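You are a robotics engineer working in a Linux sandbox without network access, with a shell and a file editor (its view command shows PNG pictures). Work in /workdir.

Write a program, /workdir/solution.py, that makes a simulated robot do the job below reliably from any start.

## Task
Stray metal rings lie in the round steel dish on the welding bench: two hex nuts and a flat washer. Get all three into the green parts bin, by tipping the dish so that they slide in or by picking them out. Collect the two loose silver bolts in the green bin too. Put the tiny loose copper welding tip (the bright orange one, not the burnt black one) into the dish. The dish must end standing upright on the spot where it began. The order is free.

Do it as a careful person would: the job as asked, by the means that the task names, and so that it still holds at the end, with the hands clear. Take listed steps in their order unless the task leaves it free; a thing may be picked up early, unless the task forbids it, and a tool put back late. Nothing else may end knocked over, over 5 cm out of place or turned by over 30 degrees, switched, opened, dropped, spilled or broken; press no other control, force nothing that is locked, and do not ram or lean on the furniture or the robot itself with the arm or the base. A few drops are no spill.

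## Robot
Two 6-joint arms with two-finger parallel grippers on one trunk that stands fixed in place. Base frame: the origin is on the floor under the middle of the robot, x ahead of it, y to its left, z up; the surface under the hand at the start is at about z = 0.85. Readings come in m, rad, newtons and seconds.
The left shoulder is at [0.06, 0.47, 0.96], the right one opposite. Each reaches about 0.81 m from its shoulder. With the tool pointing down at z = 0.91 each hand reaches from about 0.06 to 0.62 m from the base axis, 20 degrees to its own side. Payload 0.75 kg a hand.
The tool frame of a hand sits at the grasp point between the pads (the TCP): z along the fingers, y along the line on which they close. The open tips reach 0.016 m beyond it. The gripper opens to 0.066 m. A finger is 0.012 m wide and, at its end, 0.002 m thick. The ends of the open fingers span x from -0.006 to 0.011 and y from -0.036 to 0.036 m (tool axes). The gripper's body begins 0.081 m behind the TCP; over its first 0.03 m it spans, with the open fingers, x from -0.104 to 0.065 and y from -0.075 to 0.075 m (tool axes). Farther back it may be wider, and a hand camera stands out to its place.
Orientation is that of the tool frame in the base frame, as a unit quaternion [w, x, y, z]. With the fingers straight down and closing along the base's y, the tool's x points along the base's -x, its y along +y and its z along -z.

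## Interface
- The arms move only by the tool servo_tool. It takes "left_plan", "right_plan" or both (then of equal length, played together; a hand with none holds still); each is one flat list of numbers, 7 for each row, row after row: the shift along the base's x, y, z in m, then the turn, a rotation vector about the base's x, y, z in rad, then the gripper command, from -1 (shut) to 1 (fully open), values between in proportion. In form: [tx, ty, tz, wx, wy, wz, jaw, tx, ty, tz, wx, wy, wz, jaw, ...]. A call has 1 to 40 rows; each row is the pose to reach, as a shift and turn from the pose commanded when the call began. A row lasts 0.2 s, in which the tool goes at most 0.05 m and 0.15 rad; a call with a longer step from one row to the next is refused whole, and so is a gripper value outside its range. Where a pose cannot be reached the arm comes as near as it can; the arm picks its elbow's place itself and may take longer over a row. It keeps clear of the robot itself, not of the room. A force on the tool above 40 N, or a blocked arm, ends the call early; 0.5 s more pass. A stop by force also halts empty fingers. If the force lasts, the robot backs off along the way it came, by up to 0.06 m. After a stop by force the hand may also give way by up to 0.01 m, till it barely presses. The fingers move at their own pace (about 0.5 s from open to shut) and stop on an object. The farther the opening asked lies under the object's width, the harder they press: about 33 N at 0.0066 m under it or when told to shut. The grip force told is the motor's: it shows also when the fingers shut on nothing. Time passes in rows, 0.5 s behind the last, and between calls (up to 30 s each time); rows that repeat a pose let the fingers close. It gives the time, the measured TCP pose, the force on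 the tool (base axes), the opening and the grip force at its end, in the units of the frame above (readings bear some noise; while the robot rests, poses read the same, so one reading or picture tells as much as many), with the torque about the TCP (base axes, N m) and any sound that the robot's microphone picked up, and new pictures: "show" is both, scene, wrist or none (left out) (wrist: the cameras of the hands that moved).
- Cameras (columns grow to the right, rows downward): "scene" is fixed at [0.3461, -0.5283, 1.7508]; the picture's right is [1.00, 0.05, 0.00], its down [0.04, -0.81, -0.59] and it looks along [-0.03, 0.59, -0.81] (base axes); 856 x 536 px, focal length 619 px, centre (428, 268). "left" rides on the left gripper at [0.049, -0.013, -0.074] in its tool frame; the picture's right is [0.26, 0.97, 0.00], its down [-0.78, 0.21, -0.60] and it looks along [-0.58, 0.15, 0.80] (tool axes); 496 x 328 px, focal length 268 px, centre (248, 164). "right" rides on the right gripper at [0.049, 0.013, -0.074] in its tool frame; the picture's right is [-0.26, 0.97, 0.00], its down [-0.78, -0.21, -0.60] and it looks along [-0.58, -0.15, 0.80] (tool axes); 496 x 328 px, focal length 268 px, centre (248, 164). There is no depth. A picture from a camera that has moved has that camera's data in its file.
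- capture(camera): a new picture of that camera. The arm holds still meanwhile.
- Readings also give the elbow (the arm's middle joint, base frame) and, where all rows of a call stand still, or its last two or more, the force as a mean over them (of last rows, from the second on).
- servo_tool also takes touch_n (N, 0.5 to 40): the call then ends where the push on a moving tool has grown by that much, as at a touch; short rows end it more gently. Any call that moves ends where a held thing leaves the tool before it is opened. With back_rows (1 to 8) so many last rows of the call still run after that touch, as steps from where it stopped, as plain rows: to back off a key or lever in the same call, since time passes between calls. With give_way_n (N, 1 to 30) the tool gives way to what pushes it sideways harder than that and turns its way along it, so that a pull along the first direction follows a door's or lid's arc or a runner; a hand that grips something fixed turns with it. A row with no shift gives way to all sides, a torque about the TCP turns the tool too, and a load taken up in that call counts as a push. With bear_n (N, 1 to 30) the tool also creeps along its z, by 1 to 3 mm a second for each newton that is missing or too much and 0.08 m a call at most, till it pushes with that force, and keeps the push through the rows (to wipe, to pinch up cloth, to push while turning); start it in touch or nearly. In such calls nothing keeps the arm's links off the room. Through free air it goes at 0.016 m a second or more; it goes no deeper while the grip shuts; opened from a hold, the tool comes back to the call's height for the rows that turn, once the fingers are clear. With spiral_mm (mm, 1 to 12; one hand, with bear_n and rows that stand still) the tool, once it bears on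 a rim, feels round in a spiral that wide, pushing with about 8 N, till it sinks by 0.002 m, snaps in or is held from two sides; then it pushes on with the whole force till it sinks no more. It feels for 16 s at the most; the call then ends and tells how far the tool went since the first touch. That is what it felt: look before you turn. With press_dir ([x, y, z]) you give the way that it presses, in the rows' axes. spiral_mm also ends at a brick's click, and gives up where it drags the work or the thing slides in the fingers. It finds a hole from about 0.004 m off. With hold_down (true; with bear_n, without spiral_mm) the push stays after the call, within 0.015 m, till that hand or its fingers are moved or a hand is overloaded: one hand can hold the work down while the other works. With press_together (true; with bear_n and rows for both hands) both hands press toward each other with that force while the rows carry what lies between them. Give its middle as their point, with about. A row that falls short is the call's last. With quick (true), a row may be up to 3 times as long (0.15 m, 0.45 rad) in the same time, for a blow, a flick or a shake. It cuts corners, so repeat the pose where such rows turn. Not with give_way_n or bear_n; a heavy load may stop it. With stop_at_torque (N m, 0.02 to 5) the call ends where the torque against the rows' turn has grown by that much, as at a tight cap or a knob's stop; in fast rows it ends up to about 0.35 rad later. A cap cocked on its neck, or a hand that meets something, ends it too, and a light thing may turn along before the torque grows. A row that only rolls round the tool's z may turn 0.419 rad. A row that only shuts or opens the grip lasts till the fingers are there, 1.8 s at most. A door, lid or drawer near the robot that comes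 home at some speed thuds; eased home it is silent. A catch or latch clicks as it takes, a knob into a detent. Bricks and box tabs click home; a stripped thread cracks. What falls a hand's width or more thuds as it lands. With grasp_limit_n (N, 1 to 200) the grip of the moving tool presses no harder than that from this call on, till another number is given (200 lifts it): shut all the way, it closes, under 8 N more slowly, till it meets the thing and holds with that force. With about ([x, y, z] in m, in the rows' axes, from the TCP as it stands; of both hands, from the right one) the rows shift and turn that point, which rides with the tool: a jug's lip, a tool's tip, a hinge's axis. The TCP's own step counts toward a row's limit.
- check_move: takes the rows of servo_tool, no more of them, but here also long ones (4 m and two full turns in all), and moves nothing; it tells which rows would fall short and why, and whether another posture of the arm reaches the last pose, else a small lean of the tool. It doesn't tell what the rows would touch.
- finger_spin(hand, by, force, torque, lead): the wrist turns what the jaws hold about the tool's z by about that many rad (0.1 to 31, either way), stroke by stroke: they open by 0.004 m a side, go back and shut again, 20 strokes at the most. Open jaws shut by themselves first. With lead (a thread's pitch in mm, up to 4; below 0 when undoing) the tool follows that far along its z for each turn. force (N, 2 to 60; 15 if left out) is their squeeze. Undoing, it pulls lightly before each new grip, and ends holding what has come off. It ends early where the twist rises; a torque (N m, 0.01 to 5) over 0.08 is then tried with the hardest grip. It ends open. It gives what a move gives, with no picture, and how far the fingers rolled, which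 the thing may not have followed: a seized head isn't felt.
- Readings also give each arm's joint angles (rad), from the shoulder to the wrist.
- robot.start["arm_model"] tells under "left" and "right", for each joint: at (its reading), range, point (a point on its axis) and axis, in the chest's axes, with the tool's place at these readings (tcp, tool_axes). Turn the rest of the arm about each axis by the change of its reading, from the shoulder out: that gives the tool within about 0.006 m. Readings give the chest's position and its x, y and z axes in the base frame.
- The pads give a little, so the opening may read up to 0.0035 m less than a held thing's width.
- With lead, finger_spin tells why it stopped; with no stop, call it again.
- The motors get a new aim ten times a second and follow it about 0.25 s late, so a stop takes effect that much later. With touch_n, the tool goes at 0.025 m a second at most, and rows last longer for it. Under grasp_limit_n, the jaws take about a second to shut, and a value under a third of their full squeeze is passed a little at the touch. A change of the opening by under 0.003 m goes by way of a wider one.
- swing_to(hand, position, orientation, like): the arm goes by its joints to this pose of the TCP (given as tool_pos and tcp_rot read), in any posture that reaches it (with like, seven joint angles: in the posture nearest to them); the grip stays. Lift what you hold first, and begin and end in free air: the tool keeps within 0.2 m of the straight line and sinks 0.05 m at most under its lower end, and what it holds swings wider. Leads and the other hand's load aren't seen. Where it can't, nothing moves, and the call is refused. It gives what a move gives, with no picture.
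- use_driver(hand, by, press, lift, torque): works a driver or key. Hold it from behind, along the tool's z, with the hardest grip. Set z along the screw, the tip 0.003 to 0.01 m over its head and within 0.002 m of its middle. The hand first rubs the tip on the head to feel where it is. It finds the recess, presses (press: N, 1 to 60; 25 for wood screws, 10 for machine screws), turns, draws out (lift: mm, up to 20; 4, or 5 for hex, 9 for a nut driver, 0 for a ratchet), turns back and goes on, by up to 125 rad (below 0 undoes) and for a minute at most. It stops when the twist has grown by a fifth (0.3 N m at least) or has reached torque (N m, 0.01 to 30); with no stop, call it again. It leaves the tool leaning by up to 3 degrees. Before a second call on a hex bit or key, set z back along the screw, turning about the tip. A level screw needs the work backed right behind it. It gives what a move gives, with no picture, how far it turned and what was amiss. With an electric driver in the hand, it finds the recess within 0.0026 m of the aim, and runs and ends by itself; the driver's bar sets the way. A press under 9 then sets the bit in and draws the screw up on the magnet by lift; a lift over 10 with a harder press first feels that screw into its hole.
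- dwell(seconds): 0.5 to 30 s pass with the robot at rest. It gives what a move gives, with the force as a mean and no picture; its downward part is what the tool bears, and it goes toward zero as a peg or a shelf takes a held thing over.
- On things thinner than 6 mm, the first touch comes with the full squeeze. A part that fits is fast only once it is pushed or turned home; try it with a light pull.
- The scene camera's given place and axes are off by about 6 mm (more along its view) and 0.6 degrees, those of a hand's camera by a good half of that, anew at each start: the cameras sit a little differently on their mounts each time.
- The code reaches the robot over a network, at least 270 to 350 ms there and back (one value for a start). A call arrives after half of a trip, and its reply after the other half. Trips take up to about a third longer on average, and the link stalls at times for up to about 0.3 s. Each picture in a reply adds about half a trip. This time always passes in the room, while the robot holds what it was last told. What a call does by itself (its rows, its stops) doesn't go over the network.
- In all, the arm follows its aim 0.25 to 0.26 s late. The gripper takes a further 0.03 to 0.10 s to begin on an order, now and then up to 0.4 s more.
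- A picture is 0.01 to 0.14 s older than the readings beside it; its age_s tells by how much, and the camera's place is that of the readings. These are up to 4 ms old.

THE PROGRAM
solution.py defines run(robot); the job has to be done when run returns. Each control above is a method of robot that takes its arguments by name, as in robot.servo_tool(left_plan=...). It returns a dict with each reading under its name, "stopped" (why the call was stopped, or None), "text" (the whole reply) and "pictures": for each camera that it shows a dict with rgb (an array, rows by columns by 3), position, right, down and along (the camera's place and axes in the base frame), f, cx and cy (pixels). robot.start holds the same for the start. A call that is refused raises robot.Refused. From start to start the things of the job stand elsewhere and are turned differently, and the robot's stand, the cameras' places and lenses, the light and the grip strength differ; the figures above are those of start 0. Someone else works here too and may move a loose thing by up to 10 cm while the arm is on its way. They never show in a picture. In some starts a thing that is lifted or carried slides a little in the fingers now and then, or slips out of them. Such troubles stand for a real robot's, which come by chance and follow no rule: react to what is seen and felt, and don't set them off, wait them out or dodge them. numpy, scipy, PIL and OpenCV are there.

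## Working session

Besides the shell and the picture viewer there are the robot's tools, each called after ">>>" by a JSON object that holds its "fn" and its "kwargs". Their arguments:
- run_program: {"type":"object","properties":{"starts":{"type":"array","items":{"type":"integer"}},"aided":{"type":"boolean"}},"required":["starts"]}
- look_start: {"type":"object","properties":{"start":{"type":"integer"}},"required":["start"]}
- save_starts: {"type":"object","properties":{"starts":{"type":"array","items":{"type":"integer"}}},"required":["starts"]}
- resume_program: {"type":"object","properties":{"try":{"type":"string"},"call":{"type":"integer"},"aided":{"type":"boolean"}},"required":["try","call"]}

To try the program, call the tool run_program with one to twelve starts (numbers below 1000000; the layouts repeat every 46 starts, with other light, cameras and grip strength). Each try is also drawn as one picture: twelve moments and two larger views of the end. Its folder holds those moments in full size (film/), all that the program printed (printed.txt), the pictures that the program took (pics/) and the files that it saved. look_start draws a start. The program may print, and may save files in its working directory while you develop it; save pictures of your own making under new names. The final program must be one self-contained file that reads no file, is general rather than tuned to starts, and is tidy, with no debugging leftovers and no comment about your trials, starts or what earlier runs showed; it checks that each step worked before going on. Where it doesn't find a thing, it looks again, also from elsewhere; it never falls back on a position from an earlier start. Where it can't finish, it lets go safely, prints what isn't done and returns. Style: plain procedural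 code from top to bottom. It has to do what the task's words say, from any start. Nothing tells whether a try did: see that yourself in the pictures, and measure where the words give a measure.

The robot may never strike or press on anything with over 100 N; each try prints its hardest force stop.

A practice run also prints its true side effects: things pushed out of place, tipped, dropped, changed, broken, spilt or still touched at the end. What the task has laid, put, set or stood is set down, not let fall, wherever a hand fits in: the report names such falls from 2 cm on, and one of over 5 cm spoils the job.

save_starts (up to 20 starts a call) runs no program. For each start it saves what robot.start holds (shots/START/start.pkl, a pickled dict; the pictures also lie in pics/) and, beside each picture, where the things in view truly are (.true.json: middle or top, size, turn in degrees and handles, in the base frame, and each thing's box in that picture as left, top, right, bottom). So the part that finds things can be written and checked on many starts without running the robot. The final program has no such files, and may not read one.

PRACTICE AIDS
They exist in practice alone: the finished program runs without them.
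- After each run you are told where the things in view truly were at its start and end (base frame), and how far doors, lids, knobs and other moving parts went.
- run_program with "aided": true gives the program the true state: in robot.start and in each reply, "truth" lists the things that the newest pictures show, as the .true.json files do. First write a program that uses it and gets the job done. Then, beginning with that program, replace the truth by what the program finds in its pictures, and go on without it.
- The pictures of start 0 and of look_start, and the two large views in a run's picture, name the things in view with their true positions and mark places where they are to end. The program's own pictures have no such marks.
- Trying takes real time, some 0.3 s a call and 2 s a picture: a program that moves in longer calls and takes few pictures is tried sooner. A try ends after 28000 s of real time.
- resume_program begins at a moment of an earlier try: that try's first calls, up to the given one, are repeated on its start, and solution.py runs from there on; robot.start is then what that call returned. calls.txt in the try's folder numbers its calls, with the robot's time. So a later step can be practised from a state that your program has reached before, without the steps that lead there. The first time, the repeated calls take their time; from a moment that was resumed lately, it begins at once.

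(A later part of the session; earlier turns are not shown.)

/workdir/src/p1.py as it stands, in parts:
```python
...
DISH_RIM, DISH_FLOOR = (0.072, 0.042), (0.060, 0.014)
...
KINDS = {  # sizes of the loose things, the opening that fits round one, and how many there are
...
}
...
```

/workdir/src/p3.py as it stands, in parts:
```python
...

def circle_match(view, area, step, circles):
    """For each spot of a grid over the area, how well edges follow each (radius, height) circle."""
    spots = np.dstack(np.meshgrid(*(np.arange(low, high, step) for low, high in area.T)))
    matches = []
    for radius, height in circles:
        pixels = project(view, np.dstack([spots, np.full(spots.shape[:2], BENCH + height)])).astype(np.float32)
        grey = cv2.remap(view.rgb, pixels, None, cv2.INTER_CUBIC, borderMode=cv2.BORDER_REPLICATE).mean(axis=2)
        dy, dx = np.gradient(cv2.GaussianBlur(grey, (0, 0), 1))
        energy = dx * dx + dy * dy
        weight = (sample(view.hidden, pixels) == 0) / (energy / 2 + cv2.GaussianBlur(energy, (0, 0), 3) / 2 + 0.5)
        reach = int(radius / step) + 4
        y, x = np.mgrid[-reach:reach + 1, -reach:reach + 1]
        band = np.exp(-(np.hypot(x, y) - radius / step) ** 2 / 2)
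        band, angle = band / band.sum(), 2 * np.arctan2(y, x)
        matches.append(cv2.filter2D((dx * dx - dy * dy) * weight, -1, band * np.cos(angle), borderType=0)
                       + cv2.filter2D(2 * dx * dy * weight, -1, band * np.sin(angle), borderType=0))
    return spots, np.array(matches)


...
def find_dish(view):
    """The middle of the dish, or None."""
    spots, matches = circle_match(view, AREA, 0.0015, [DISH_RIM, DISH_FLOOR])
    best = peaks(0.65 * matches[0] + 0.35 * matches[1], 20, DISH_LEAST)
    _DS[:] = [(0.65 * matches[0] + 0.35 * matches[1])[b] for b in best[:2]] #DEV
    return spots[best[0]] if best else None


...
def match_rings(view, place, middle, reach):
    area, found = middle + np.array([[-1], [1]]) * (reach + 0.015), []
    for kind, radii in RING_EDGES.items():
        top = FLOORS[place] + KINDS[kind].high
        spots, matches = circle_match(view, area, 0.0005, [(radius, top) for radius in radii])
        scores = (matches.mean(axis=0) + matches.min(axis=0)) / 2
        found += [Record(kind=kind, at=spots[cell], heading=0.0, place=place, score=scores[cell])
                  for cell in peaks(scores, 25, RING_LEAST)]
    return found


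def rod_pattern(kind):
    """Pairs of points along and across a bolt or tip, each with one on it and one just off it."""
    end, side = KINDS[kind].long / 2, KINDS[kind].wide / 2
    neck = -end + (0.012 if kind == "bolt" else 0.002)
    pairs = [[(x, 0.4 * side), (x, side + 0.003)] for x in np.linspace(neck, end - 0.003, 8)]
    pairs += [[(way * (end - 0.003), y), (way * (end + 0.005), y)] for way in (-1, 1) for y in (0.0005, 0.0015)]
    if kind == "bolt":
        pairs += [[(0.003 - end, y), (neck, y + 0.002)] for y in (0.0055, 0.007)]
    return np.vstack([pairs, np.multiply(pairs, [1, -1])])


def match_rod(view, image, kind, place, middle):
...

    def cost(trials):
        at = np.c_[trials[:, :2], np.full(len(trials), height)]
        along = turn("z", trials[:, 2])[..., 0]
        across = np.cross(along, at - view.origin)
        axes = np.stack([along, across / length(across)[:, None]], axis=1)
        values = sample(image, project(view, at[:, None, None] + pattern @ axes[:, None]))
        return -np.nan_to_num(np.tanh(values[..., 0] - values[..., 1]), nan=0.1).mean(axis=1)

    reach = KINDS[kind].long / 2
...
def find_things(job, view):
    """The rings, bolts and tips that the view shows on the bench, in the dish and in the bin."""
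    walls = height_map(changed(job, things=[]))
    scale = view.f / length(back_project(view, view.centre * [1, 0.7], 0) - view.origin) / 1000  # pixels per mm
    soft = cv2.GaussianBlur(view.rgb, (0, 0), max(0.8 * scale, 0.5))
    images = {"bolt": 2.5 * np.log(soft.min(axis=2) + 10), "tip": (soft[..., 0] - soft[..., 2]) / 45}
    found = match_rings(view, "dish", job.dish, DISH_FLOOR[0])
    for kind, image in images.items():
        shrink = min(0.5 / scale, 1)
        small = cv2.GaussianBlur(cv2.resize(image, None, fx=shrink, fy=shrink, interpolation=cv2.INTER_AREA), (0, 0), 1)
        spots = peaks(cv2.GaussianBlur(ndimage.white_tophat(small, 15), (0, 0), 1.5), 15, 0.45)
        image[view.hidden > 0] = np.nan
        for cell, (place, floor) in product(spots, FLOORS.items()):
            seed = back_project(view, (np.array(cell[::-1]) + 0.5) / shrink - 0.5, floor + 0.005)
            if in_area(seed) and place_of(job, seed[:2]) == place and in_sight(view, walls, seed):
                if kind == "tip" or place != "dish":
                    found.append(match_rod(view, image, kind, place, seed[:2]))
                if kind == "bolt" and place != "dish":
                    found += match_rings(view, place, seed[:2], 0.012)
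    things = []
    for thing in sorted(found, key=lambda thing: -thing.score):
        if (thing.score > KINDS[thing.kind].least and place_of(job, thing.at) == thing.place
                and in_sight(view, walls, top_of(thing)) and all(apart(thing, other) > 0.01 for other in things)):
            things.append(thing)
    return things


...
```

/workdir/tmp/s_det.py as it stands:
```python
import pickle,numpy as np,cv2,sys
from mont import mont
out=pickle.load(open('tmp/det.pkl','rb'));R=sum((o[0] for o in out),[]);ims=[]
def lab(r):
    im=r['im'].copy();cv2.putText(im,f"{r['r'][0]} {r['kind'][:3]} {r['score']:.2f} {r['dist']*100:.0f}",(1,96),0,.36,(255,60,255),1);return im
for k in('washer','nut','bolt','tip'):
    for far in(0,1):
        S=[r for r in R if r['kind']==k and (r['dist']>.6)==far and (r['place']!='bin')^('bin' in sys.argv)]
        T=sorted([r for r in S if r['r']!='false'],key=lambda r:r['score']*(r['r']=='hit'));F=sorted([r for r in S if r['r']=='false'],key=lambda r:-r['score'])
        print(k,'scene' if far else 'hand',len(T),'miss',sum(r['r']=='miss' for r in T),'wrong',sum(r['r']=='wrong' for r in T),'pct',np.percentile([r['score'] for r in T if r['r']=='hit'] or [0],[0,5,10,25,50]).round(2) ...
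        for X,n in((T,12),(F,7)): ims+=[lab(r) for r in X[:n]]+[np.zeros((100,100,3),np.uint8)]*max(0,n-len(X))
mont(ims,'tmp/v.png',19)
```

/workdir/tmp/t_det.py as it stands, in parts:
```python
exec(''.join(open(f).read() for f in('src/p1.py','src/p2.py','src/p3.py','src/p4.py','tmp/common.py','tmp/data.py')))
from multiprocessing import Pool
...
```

View /workdir/tmp/v.png

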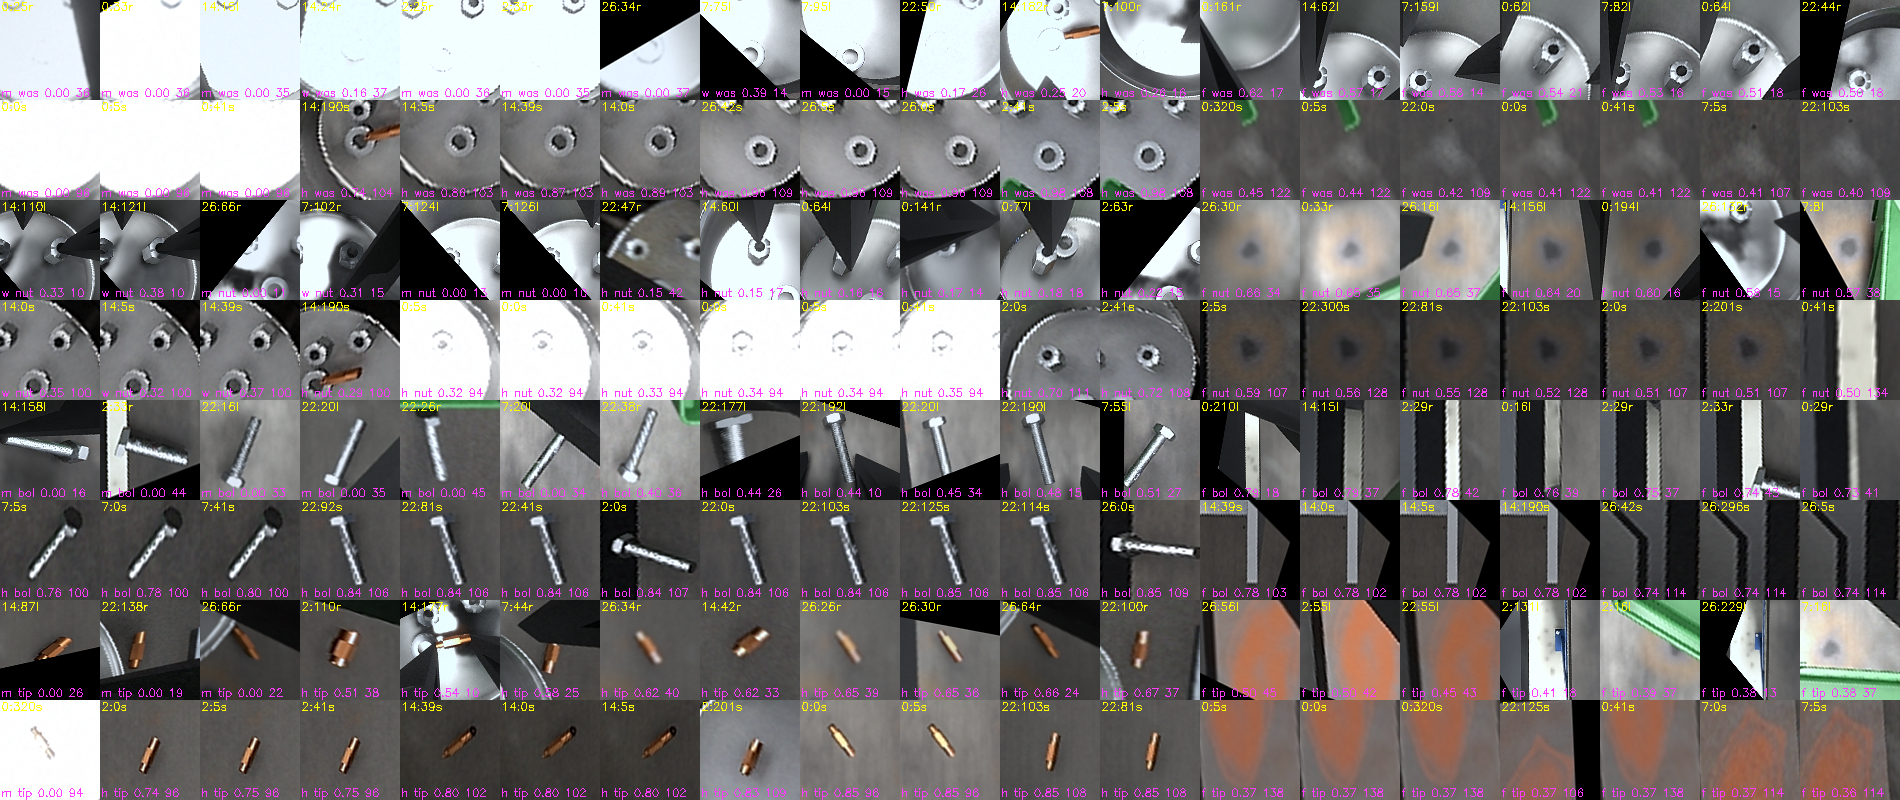

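```bash
cd /workdir && python3 - <<'E'
s=open('src/p3.py').read()
s=s.replace("dy, dx = np.gradient(cv2.GaussianBlur(grey, (0, 0), 1))","dy, dx = np.gradient(cv2.GaussianBlur(grey, (0, 0), 1) - 0.9 * cv2.GaussianBlur(grey, (0, 0), 3))")
s=s.replace("/ 2 + 0.5)","/ 2 + faint ** 2)").replace("def circle_match(view, area, step, circles):","def circle_match(view, area, step, circles, faint):")
s=s.replace("[DISH_RIM, DISH_FLOOR])","[DISH_RIM, DISH_FLOOR], 2)").replace("for radius in radii])",'for radius in radii], 0.7 if place == "dish" else 2)')
s=s.replace('''    return np.vstack([pairs, np''','''    pairs += [[(way * (end + x), side + 0.003), (way * (end + x), 0.4 * side)]
              for way in (-1, 1) for x in (0.008, 0.014, 0.02)]
    return np.vstack([pairs, np''')
s=s.replace('''        return -np.nan_to_num(np.tanh(values[..., 0] - values[..., 1]), nan=0.1).mean(axis=1)
''','''        contrast = np.nan_to_num(np.tanh(values[..., 0] - values[..., 1]), nan=0.15)
        return -np.minimum(contrast, within).sum(axis=1) / within.sum()
''').replace('''
    def cost(trials):
        at = np.c_''','''    within = np.abs(pattern[:, 0, 0]) < KINDS[kind].long / 2

    def cost(trials):
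        at = np.c_''')
s=s.replace('''    images = {"bolt": 2.5 * np.log(soft.min(axis=2) + 10), "tip": (soft[..., 0] - soft[..., 2]) / 45}
''','''    warmth, white = soft[..., 0] - soft[..., 2], soft.min(axis=2) + 20
    images = {"bolt": 3 * np.log(white) - 4 * np.clip(warmth / white, -0.1, 0.1), "tip": warmth / 45}
''')
open('src/p3.py','w').write(s)
E
cat >> tmp/s_det.py <<'E'
print(' '.join(f"{t[4:]}{s}" for o in out for t,e,s in o[1] if t.endswith(':5s') or (e is not None and abs(e).max()>25)))
E
export OMP_NUM_THREADS=1 OPENBLAS_NUM_THREADS=1; python3 tmp/t_det.py 'runs/009*' >/dev/null && python3 tmp/s_det.py
```

```text
washer hand 60 miss 8 wrong 1 pct [0.15 0.26 0.39 0.68 0.85] false [0.38, 0.37, 0.34, 0.33, 0.33, 0.31, 0.31, 0.31]
washer scene 19 miss 3 wrong 0 pct [0.56 0.64 0.67 0.68 0.72] false [0.23, 0.22, 0.21, 0.21, 0.21, 0.21, 0.21, 0.21]
nut hand 173 miss 4 wrong 2 pct [0.16 0.21 0.34 0.52 0.64] false [0.43, 0.38, 0.35, 0.35, 0.35, 0.34, 0.31, 0.3]
nut scene 49 miss 1 wrong 0 pct [0.15 0.24 0.31 0.47 0.59] false [0.28, 0.27, 0.27, 0.27, 0.26, 0.25, 0.24, 0.24]
bolt hand 83 miss 6 wrong 0 pct [0.32 0.59 0.62 0.72 0.84] false [0.8, 0.76, 0.76, 0.74, 0.71, 0.71, 0.71, 0.7]
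bolt scene 40 miss 0 wrong 0 pct [0.82 0.83 0.85 0.91 0.95] false [0.81, 0.81, 0.81, 0.8, 0.74, 0.73, 0.73, 0.73]
tip hand 46 miss 3 wrong 0 pct [0.53 0.6  0.63 0.7  0.81] false [0.47, 0.42, 0.41, 0.39, 0.37, 0.37, 0.36, 0.35]
tip scene 29 miss 1 wrong 0 pct [0.73 0.74 0.78 0.84 0.85] false [0.37, 0.37, 0.37, 0.37, 0.37, 0.37, 0.36, 0.36]
0:5s[0.65 0.26] 14:5s[0.6  0.21] 2:5s[0.54 0.24] 22:5s[0.68 0.26] 22:30r[0.23 0.23] 26:5s[0.62 0.24] 7:5s[0.65 0.26]
```

View /workdir/tmp/v.png

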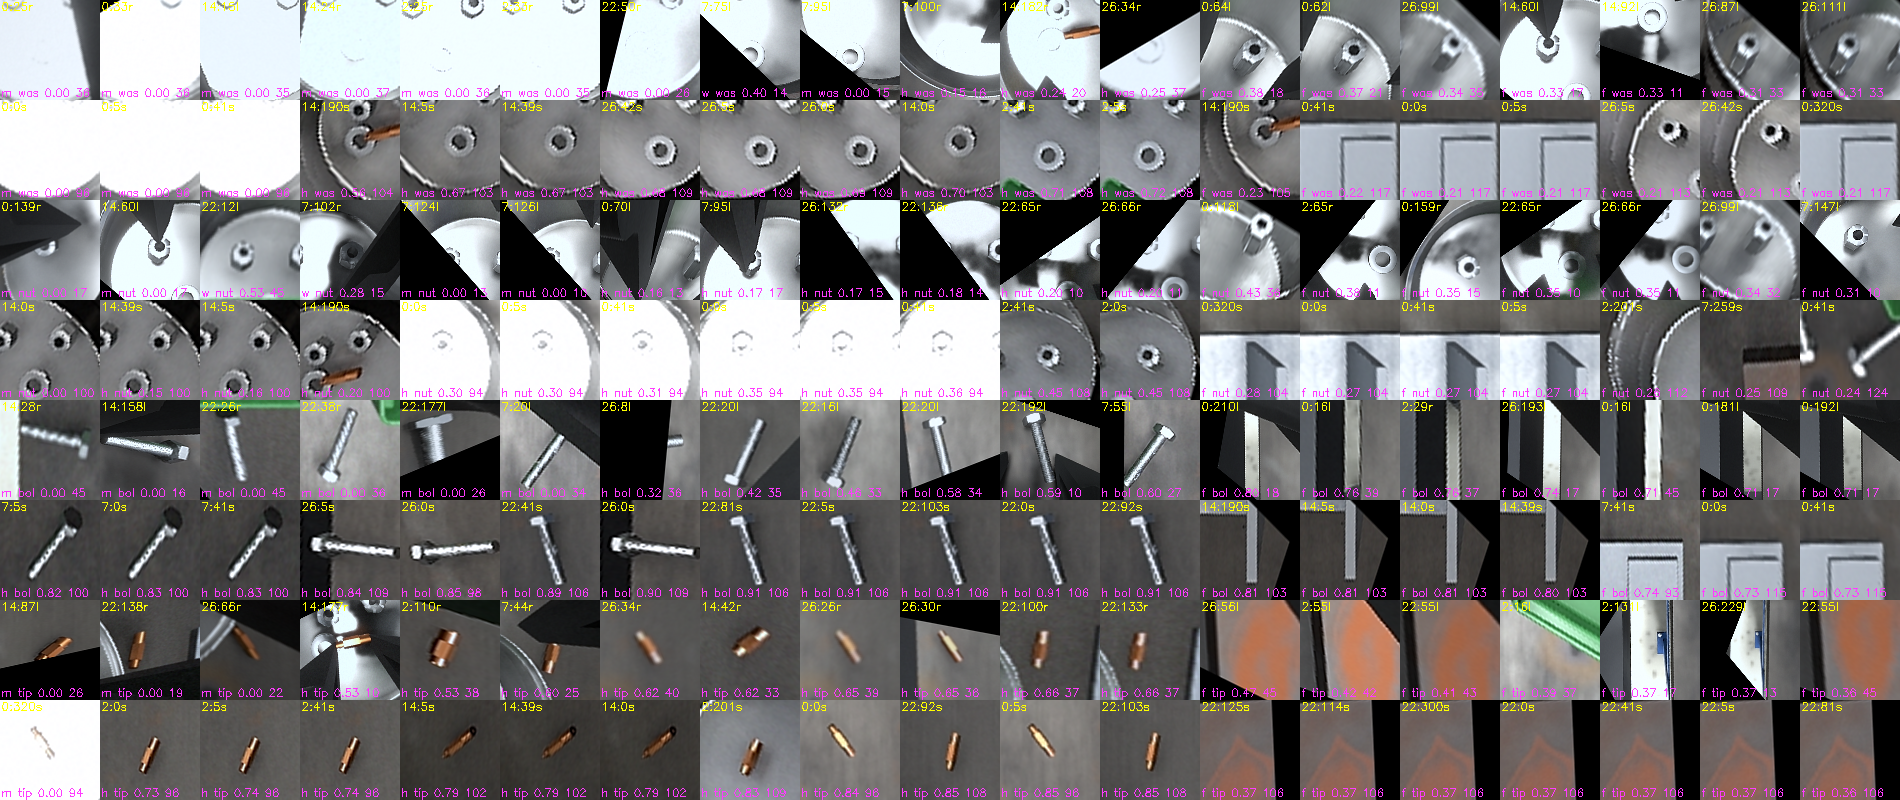

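```bash
cd /workdir && wc -l src/*.py && cat src/p1.py src/p2.py
```

```text
  158 src/p1.py
  258 src/p2.py
  130 src/p3.py
  225 src/p4.py
  113 src/p5.py
   97 src/p6.py
  981 total
"""Pick the rings and bolts into the green bin, then put the copper tip into the steel dish.

Each arm first calibrates its joints and its camera against the bin and its own fingertips.
Every thing is then found, measured from close up, pinched on the surface and set down low.
Lengths are in metres, angles in radians, and poses are true poses in the base frame.
"""
from contextlib import suppress
from itertools import product
from types import SimpleNamespace as Record

import cv2
import numpy as np
from scipy import ndimage
from scipy.optimize import least_squares
from scipy.spatial.transform import Rotation

BENCH = 0.85
AREA = np.array([[0.16, -0.68], [0.80, 0.68]])  # corners of the bench area within reach
FREE = np.array([[0.0, -0.75], [0.82, 0.58]])  # corners of the area that is taken to be free of tall things
RELAY = np.array([[0.42, 0.0], [0.12, 0.3]])  # middle and half sizes of the area for changing hands
MAP_CORNER, MAP_SIZE = np.array([0.0, -0.8]), np.array([900, 1500])
UP = np.array([0.0, 0.0, 1.0])
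DOWN = np.diag([-1.0, 1.0, -1.0])  # tool axes with the fingers straight down

# The bin, with x toward its low front: half sizes at the top and the foot, and heights.
BIN_TOP, BIN_FOOT, BIN_NOTCH, BIN_LIP = (0.118, 0.075), (0.115, 0.072), 0.063, 0.106
BIN_HEIGHT, BIN_FRONT, BIN_FLOOR = 0.123, 0.0665, 0.004
# The dish: radius and height of its rim and of its floor.
DISH_RIM, DISH_FLOOR = (0.072, 0.042), (0.060, 0.014)
FLOORS = {"bench": 0.0, "bin": BIN_FLOOR, "dish": DISH_FLOOR[1]}

KINDS = {  # sizes of the loose things, the opening that fits round one, and how many there are
    "washer": Record(long=0.024, wide=0.024, high=0.003, opening=0.038, count=1, goal="bin", least=0.15),
    "nut": Record(long=0.018, wide=0.018, high=0.008, opening=0.033, count=2, goal="bin", least=0.15),
    "bolt": Record(long=0.058, wide=0.010, high=0.014, opening=0.038, count=2, goal="bin", least=0.15),
    "tip": Record(long=0.028, wide=0.007, high=0.007, opening=0.042, count=1, goal="dish", least=0.15),
}
BOLT_HEAD = 0.019
RING_EDGES = {"washer": (0.0062, 0.0118), "nut": (0.0043, 0.0084)}  # radii of the hole and the outline
RING_LEAST, DISH_LEAST = 0.15, 0.05
_DS = [] #DEV

OPEN, RELEASE_PLAY, STAND_OFF = 0.066, 0.012, 0.06
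FINGERTIPS = np.array([0.003, 0.0, 0.016])  # between the fingers' ends, in the tool frame
HAND_BOXES = [  # opposite corners in the tool frame
    [(-0.032, -0.075, -0.099), (0.032, 0.075, -0.076)],  # crossbar
    [(0.036, -0.024, -0.092), (0.065, 0.024, -0.069)],  # camera
    [(-0.108, -0.024, -0.143), (-0.085, 0.024, -0.100)],  # housing, outer part
    [(-0.085, -0.024, -0.143), (-0.055, 0.024, -0.108)],  # housing, inner part
    [(-0.055, -0.024, -0.140), (0.055, 0.024, -0.113)],  # brackets
    [(-0.032, -0.032, -0.220), (0.032, 0.032, -0.099)],  # motor and wrist
]
SIGHT = np.array([-0.35, 0.0, 0.937])  # the line of sight of a hand camera that its fingers leave free
PARK = np.array([0.17, 0.0, 0.1])  # where an idle hand waits, from its shoulder
FAULT, RELAY_COST = 5.0, 0.25  # planning costs of an impossible pose and of changing hands
JOINT_RANGE = np.array([[-2.0, -1.0, 0.5, -1.9, 0.3, -2.9], [2.0, 1.17, 2.75, 1.9, 2.1, 2.9]])
# First guess of how far each joint's command must lead it, going down and going up.
FRICTION_LEAD = [[-0.002, -0.034, -0.016, -0.003, -0.005, -0.004], [0.002, -0.004, 0.0, 0.003, 0.004, 0.003]]


class Setback(Exception):
    """A step did not work out."""


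# ---------------------------------------------------------------- geometry

def turn(axis, angle):
    """The rotation about that axis, for one angle or for many."""
    skew = np.cross(np.eye(3), np.eye(3)["xyz".index(axis)])
    return np.eye(3) + np.multiply.outer(np.sin(angle), skew) + np.multiply.outer(1 - np.cos(angle), skew @ skew)


def rotation(vector):
    return Rotation.from_rotvec(vector).as_matrix()


def length(vector):
    return np.linalg.norm(vector, axis=-1)


def corners(low, high):
    return np.array(list(product(*zip(low, high))))


def circle(middle, radius, height, count=72):
    angle = np.linspace(0, 2 * np.pi, count, endpoint=False)
    return np.c_[middle[0] + radius * np.cos(angle), middle[1] + radius * np.sin(angle),
                 np.full(count, BENCH + height)]


def changed(record, **fields):
    return Record(**{**vars(record), **fields})


# ---------------------------------------------------------------- arm model

def make_arm(start, name):
    model = start["arm_model"][name]
    points = np.array(model["point"])
    upper = points[3] - points[1]
    arm = Record(name=name, side=1 if name == "left" else -1,
                 shoulder=points[1] + start["chest position"], upper=length(upper),
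                 fore=length(points[5] - points[3]), hand=length(model["tcp"] - points[5]),
                 crook=np.arccos(upper[2] / length(upper)) * np.sign(upper[0]) - model["at"][1],
                 offset=np.zeros(6), lead=np.array(FRICTION_LEAD), rising=np.zeros(6, int),
                 gap=OPEN, load=None, parked=False, mount=None)
    arm.aim = read_joints(start, arm) + arm.lead.mean(axis=0)
    return arm


def read_joints(reply, arm):
    mirror = np.array([-arm.side, 1, 1, -arm.side, 1, -arm.side])
    return np.delete(reply[arm.name + "_joint angles"], 2) * mirror


def elbow_place(arm, joints):
    return arm.shoulder + arm.upper * turn("z", joints[..., 0]) @ turn("y", joints[..., 1] + arm.crook) @ UP


def forward(arm, joints):
    """TCP position and tool axes for one set of joint angles or for many."""
    waist, shoulder, elbow, twist, bend, roll = joints.T
    fore = turn("z", waist) @ turn("y", shoulder + elbow)
    axes = fore @ turn("z", twist) @ turn("y", bend) @ turn("z", roll)
    return elbow_place(arm, joints) + (arm.fore * fore + arm.hand * axes) @ UP, axes


def inverse(arm, position, axes):
    """Elbow-up joint angles for one pose or for many; a pose out of reach is pulled in."""
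    wrist = position - arm.hand * axes[..., 2] - arm.shoulder
    span = np.minimum(length(wrist), arm.upper + arm.fore - 0.015)
    waist = np.arctan2(wrist[..., 1], wrist[..., 0])
    slope = np.arccos(wrist[..., 2] / length(wrist))
    above, below = (np.arccos(np.clip((a * a + span * span - b * b) / (2 * a * span), -1, 1))
                    for a, b in ((arm.upper, arm.fore), (arm.fore, arm.upper)))
    rest = np.swapaxes(turn("z", waist) @ turn("y", slope + below), -1, -2) @ axes
    return np.stack([waist, slope - above - arm.crook, above + below + arm.crook,
                     np.arctan2(rest[..., 1, 2], rest[..., 0, 2]),
                     np.arccos(np.clip(rest[..., 2, 2], -1, 1)),
                     np.arctan2(rest[..., 2, 1], -rest[..., 2, 0])], axis=-1)


def true_joints(job, arm):
    return read_joints(job.reply, arm) + arm.offset


def tool_pose(job, arm):
    return forward(arm, true_joints(job, arm))


def finger_hulls(gap):
    """The corners of both fingers in the tool frame."""
    end = corners((-0.003, 0, 0.016), (0.009, 0.003, 0.016))
    root = corners((-0.027, 0, -0.053), (0.027, 0.027, -0.053))
    finger = np.vstack([end[::2], root[::2]]) + [0, gap / 2, 0]
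    return [finger, finger * [1, -1, 1]]


# ---------------------------------------------------------------- cameras

def given_camera(picture):
    axes = Rotation.from_matrix(np.c_[picture["right"], picture["down"], picture["along"]])
    return Record(origin=np.array(picture["position"], float), axes=axes.as_matrix(),
                  f=picture["f"], centre=np.array([picture["cx"], picture["cy"]]) - 0.5,
                  rgb=np.array(picture["rgb"], np.float32))


def white_balance(picture):
    """Gains that make the picture's dull parts, mostly the bench, a neutral grey."""
    colours = np.asarray(picture["rgb"], np.float32).reshape(-1, 3) + 1
    low, high = colours.min(axis=1), colours.max(axis=1)
    dull = colours[(low > 30) & (high < 200) & (low > 0.68 * high)]
    return np.median(dull[:, 1:2] / dull, axis=0)


def nudged(view, error):
    return changed(view, origin=view.origin + error[:3], axes=rotation(error[3:]) @ view.axes)


def project(view, points):
    local = (points - view.origin) @ view.axes
    return view.centre + view.f * local[..., :2] / np.maximum(local[..., 2:], 1e-3)


def back_project(view, pixel, height):
    ray = view.axes @ np.r_[(pixel - view.centre) / view.f, 1]
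    return view.origin + ray * (BENCH + height - view.origin[2]) / min(ray[2], -1e-3)


def sample(image, pixels):
    return ndimage.map_coordinates(image, [pixels[..., 1], pixels[..., 0]], order=1,
                                   mode="nearest", output=np.float32)


def silhouette(view, hulls):
    mask = np.zeros(view.rgb.shape[:2], np.uint8)
    for hull in hulls:
        pixels = np.round(np.clip(project(view, hull), -4000, 4000) * 16).astype(np.int32)
        cv2.fillConvexPoly(mask, cv2.convexHull(pixels), 1, shift=4)
    return mask


def grown(mask, pixels):
    disc = cv2.getStructuringElement(cv2.MORPH_ELLIPSE, (2 * pixels + 1, 2 * pixels + 1))
    return cv2.dilate(mask.astype(np.uint8), disc)


def signed_distance(mask):
    inside = mask.astype(np.uint8)
    return np.where(inside, 0.5 - cv2.distanceTransform(inside, cv2.DIST_L2, 5),
                    cv2.distanceTransform(1 - inside, cv2.DIST_L2, 5) - 0.5)


def arm_hulls(arm, joints):
    """Convex pieces that enclose the whole arm."""
    position, axes = forward(arm, joints)
    elbow, wrist = elbow_place(arm, joints), position - arm.hand * axes[:, 2]
    girth = corners([-0.04] * 3, [0.04] * 3)
    hand = finger_hulls(arm.gap) + [corners(*box) for box in HAND_BOXES]
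    return ([np.vstack([elbow + girth, end + girth]) for end in (arm.shoulder, wrist)]
            + [hull @ axes.T + position for hull in hand])


def located(view, error):
    """The view with its camera placed by these joint offsets, or by this scene camera error."""
    if view.arm is None:
        camera = nudged(view.given, error)
        return changed(view, origin=camera.origin, axes=camera.axes)
    position, axes = forward(view.arm, view.joints + error)
    return changed(view, origin=position + axes @ view.arm.mount.origin,
                   axes=axes @ view.arm.mount.axes)


def current_view(job, arm):
    """The newest picture of that hand (None: the scene), with the part that the robot hides."""
    name = arm.name if arm else "scene"
    given = given_camera(job.reply["pictures"][name])
    given.rgb *= job.gains[name]
    if arm is None:
        view = located(changed(given, given=given, arm=None), job.scene_error)
        hulls = [hull for each in job.arms for hull in arm_hulls(each, true_joints(job, each))]
        view.hidden = grown(silhouette(view, hulls), 6)
    else:
        view = located(changed(given, arm=arm, joints=read_joints(job.reply, arm)), arm.offset)
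        fingers = finger_hulls(job.reply[arm.name + "_finger_gap"])
        view.hidden = grown(silhouette(arm.mount, fingers), 2)
    view.hidden[:3] = view.hidden[-3:] = view.hidden[:, :3] = view.hidden[:, -3:] = 1
    return view


def finger_outline(gap):
    """Points on the fingers' edges as a hand camera sees them, and the edges' directions."""
    points, directions = [], []
    for side in (-1, 1):
        half = side * gap / 2
        for start, step, sense in (
                ((0.0083, half + side * 0.0025, 0.016), (0.0059, side * 0.0116, -0.028), -side),
                ((0.0083, half, 0.016), (-0.0096, 0, 0), side),
                ((-0.0013, half, 0.016), (-0.0099, side * 0.0027, -0.028), side)):
            points.append(start + np.outer(np.linspace(0.12, 0.88, 11), step))
            directions.append(np.outer(np.full(11, sense), step))
    return np.vstack(points), np.vstack(directions)


def fit_mount(arm, replies):
    """Where the camera sits on the tool, from the open fingers in the pictures of these replies."""
    cameras = [given_camera(reply["pictures"][arm.name]) for reply in replies]
    poses = [forward(arm, read_joints(reply, arm)) for reply in replies]
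    origins = [(camera.origin - position) @ axes for camera, (position, axes) in zip(cameras, poses)]
    mount = changed(cameras[0], origin=np.mean(origins, axis=0), axes=poses[0][1].T @ cameras[0].axes)
    bright = cv2.GaussianBlur(np.mean([c.rgb.max(axis=2) for c in cameras], axis=0), (0, 0), 0.8)
    points, directions = finger_outline(replies[0][arm.name + "_finger_gap"])
    outward = (project(mount, points + 0.01 * directions) - project(mount, points))[:, ::-1] * [-1, 1]
    outward /= length(outward)[:, None]

    shifts = np.array(list(product(np.arange(-0.012, 0.0121, 0.001), repeat=3)))
    pixels, shade = project(mount, points - shifts[:, None]), np.log(bright + 10)
    contrast = sample(shade, pixels + 2 * outward) - sample(shade, pixels - 2 * outward)
    best = np.clip(contrast, -0.3, 0.5).mean(axis=1).argmax()

    steps = np.arange(-3, 3.01, 0.1)
    line = pixels[best] + steps[:, None, None] * outward
    rise = sample(bright, line + outward) - sample(bright, line - outward)
    edges = pixels[best] + steps[ndimage.gaussian_filter1d(rise, 5, axis=0).argmax(axis=0), None] * outward

    def misfit(error):
        miss = ((project(nudged(mount, error), points) - edges) * outward).sum(axis=1)
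        return np.r_[miss / 0.5, error[:3] / 0.003, error[3:] / 0.006]

    return nudged(mount, least_squares(misfit, np.r_[shifts[best], 0, 0, 0], x_scale=0.003,
                                       loss="soft_l1").x)


# ---------------------------------------------------------------- the bin

def green_mask(view):
    red, green, blue = cv2.split(cv2.GaussianBlur(view.rgb, (0, 0), 0.7))
    excess = (green - np.maximum(red, blue)) / (np.minimum(green, 100) + 12)
    return ndimage.binary_fill_holes(ndimage.binary_opening(excess > 0.16))


def from_bin(pose, points):
    return np.asarray(points) @ turn("z", pose[2]).T + [pose[0], pose[1], BENCH]


def bin_distance(job, spots):
    """How far these spots lie outside the bin's walls; inside it is negative."""
    local = (spots - job.bin[:2]) @ turn("z", job.bin[2])[:2, :2]
    return (np.abs(local) - BIN_TOP).max(axis=-1)


def bin_corner(end, side, height):
    half = np.add(BIN_FOOT, np.subtract(BIN_TOP, BIN_FOOT) * height / BIN_HEIGHT)
    return np.array([end * half[0], side * half[1], height])


def bin_walls():
    """The bin's walls and bottom as quadrangles in its own frame."""
    walls = [[bin_corner(*a, 0), bin_corner(*b, 0), bin_corner(*b, top), bin_corner(*a, top)]
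             for a, b, top in (((1, 1), (-1, 1), BIN_HEIGHT), ((-1, 1), (-1, -1), BIN_HEIGHT),
                               ((-1, -1), (1, -1), BIN_HEIGHT), ((1, -1), (1, 1), BIN_FRONT))]
    walls.append([wall[0] for wall in walls])
    for side in (-1, 1):
        low, high = bin_corner(1, side, BIN_FRONT), bin_corner(1, side, BIN_HEIGHT)
        walls.append([low, high] + [[x, side * BIN_NOTCH, z] for x, _, z in (high, low)])
    return np.array(walls)


def bin_outline(view, pose):
    """Those points on the bin's edges (in its own frame) that show as its outline in the view."""
    walls = bin_walls()
    points = np.vstack([np.linspace(a, b, int(length(b - a) / 0.005))[1:-1]
                        for wall in walls for a, b in zip(wall, np.roll(wall, 1, axis=0))])
    points = np.unique(points.round(5), axis=0)
    pixels = project(view, from_bin(pose, points))
    depth = sample(signed_distance(silhouette(view, from_bin(pose, walls))), pixels)
    return points[(np.abs(depth) < 1.3) & (sample(view.hidden, pixels) == 0)]


def green_distance(view):
    """Pixels to the outline of the green area, which is carried on behind what hides it."""
    nearest = ndimage.distance_transform_edt(view.hidden, return_distances=False, return_indices=True)
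    green = ndimage.binary_fill_holes(green_mask(view)[nearest[0], nearest[1]])
    return cv2.GaussianBlur(signed_distance(green), (0, 0), 1)


def softened(miss, scale):
    return miss / np.sqrt(1 + np.abs(miss) / scale) / (2 * scale)


def bin_overlap(view, pose, green):
    model, seen = silhouette(view, from_bin(pose, bin_walls())), view.hidden == 0
    either = (green | model) & grown(model, 12) & seen
    return (green & model & seen).sum() / (either.sum() + 50)


def refine_bin(view, pose):
    distance = green_distance(view)
    for scale in (8, 3, 1):
        points, before = bin_outline(view, pose), pose

        def misfit(trial):
            miss = sample(distance, project(view, from_bin(trial, points)))
            return np.r_[softened(miss, scale), (trial - before) / [0.02, 0.02, 0.2]]

        pose = solve(misfit, pose)
    return pose


def solve(misfit, start):
    """Least squares, with difference steps large enough for values read from pictures."""
    fit = least_squares(lambda x: misfit(start + x - 1), np.ones(len(start)), diff_step=1e-4,
                        x_scale=0.01, max_nfev=15, ftol=1e-4)
    return start + fit.x - 1


def in_area(point):
    return bool(np.all((AREA[0] < point[:2]) & (point[:2] < AREA[1])))


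def find_bin(view):
    """The bin's x, y and heading, or None."""
    green = green_mask(view)
    _, _, stats, middles = cv2.connectedComponentsWithStats(grown(green, 3))
    patches = [(area, back_project(view, middle, BIN_HEIGHT / 2))
               for area, middle in zip(stats[1:, cv2.CC_STAT_AREA], middles[1:])]
    patches = [patch for patch in patches if patch[0] > 800 and in_area(patch[1])]
    if not patches:
        return None
    x, y, _ = max(patches, key=lambda patch: patch[0])[1]
    poses = [refine_bin(view, np.array([x, y, heading])) for heading in np.arange(8) * np.pi / 4]
    overlaps = [bin_overlap(view, pose, green) for pose in poses]
    return poses[np.argmax(overlaps)] if max(overlaps) > 0.75 else None


def fit_calibration(job, views, pose):
    """Fit the bin's pose, the scene camera's error and all joint offsets to the bin's outlines."""
    spread = np.r_[[0.006] * 3, [0.01] * 3, [0.02, 0.008, 0.008, 0.05, 0.025, 0.04] * 2]
    distances = [green_distance(view) for view in views]
    slots = [{None: 3, "left": 9, "right": 15}[view.arm and view.arm.name] for view in views]
    values = np.r_[pose, np.zeros(18)]

    def placed(trial):
        return [located(view, trial[slot:slot + 6]) for view, slot in zip(views, slots)]

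    for scale in (16, 8, 4, 2, 1, 1):
        outlines = [bin_outline(view, values[:3]) for view in placed(values)]

        def misses(trial):
            return np.concatenate([sample(distance, project(view, from_bin(trial[:3], points)))
                                   for view, distance, points in zip(placed(trial), distances, outlines)])

        values = solve(lambda trial: np.r_[softened(misses(trial), scale), trial[3:] / spread], values)
    return np.minimum(np.abs(misses(values)), 6).mean(), values
```

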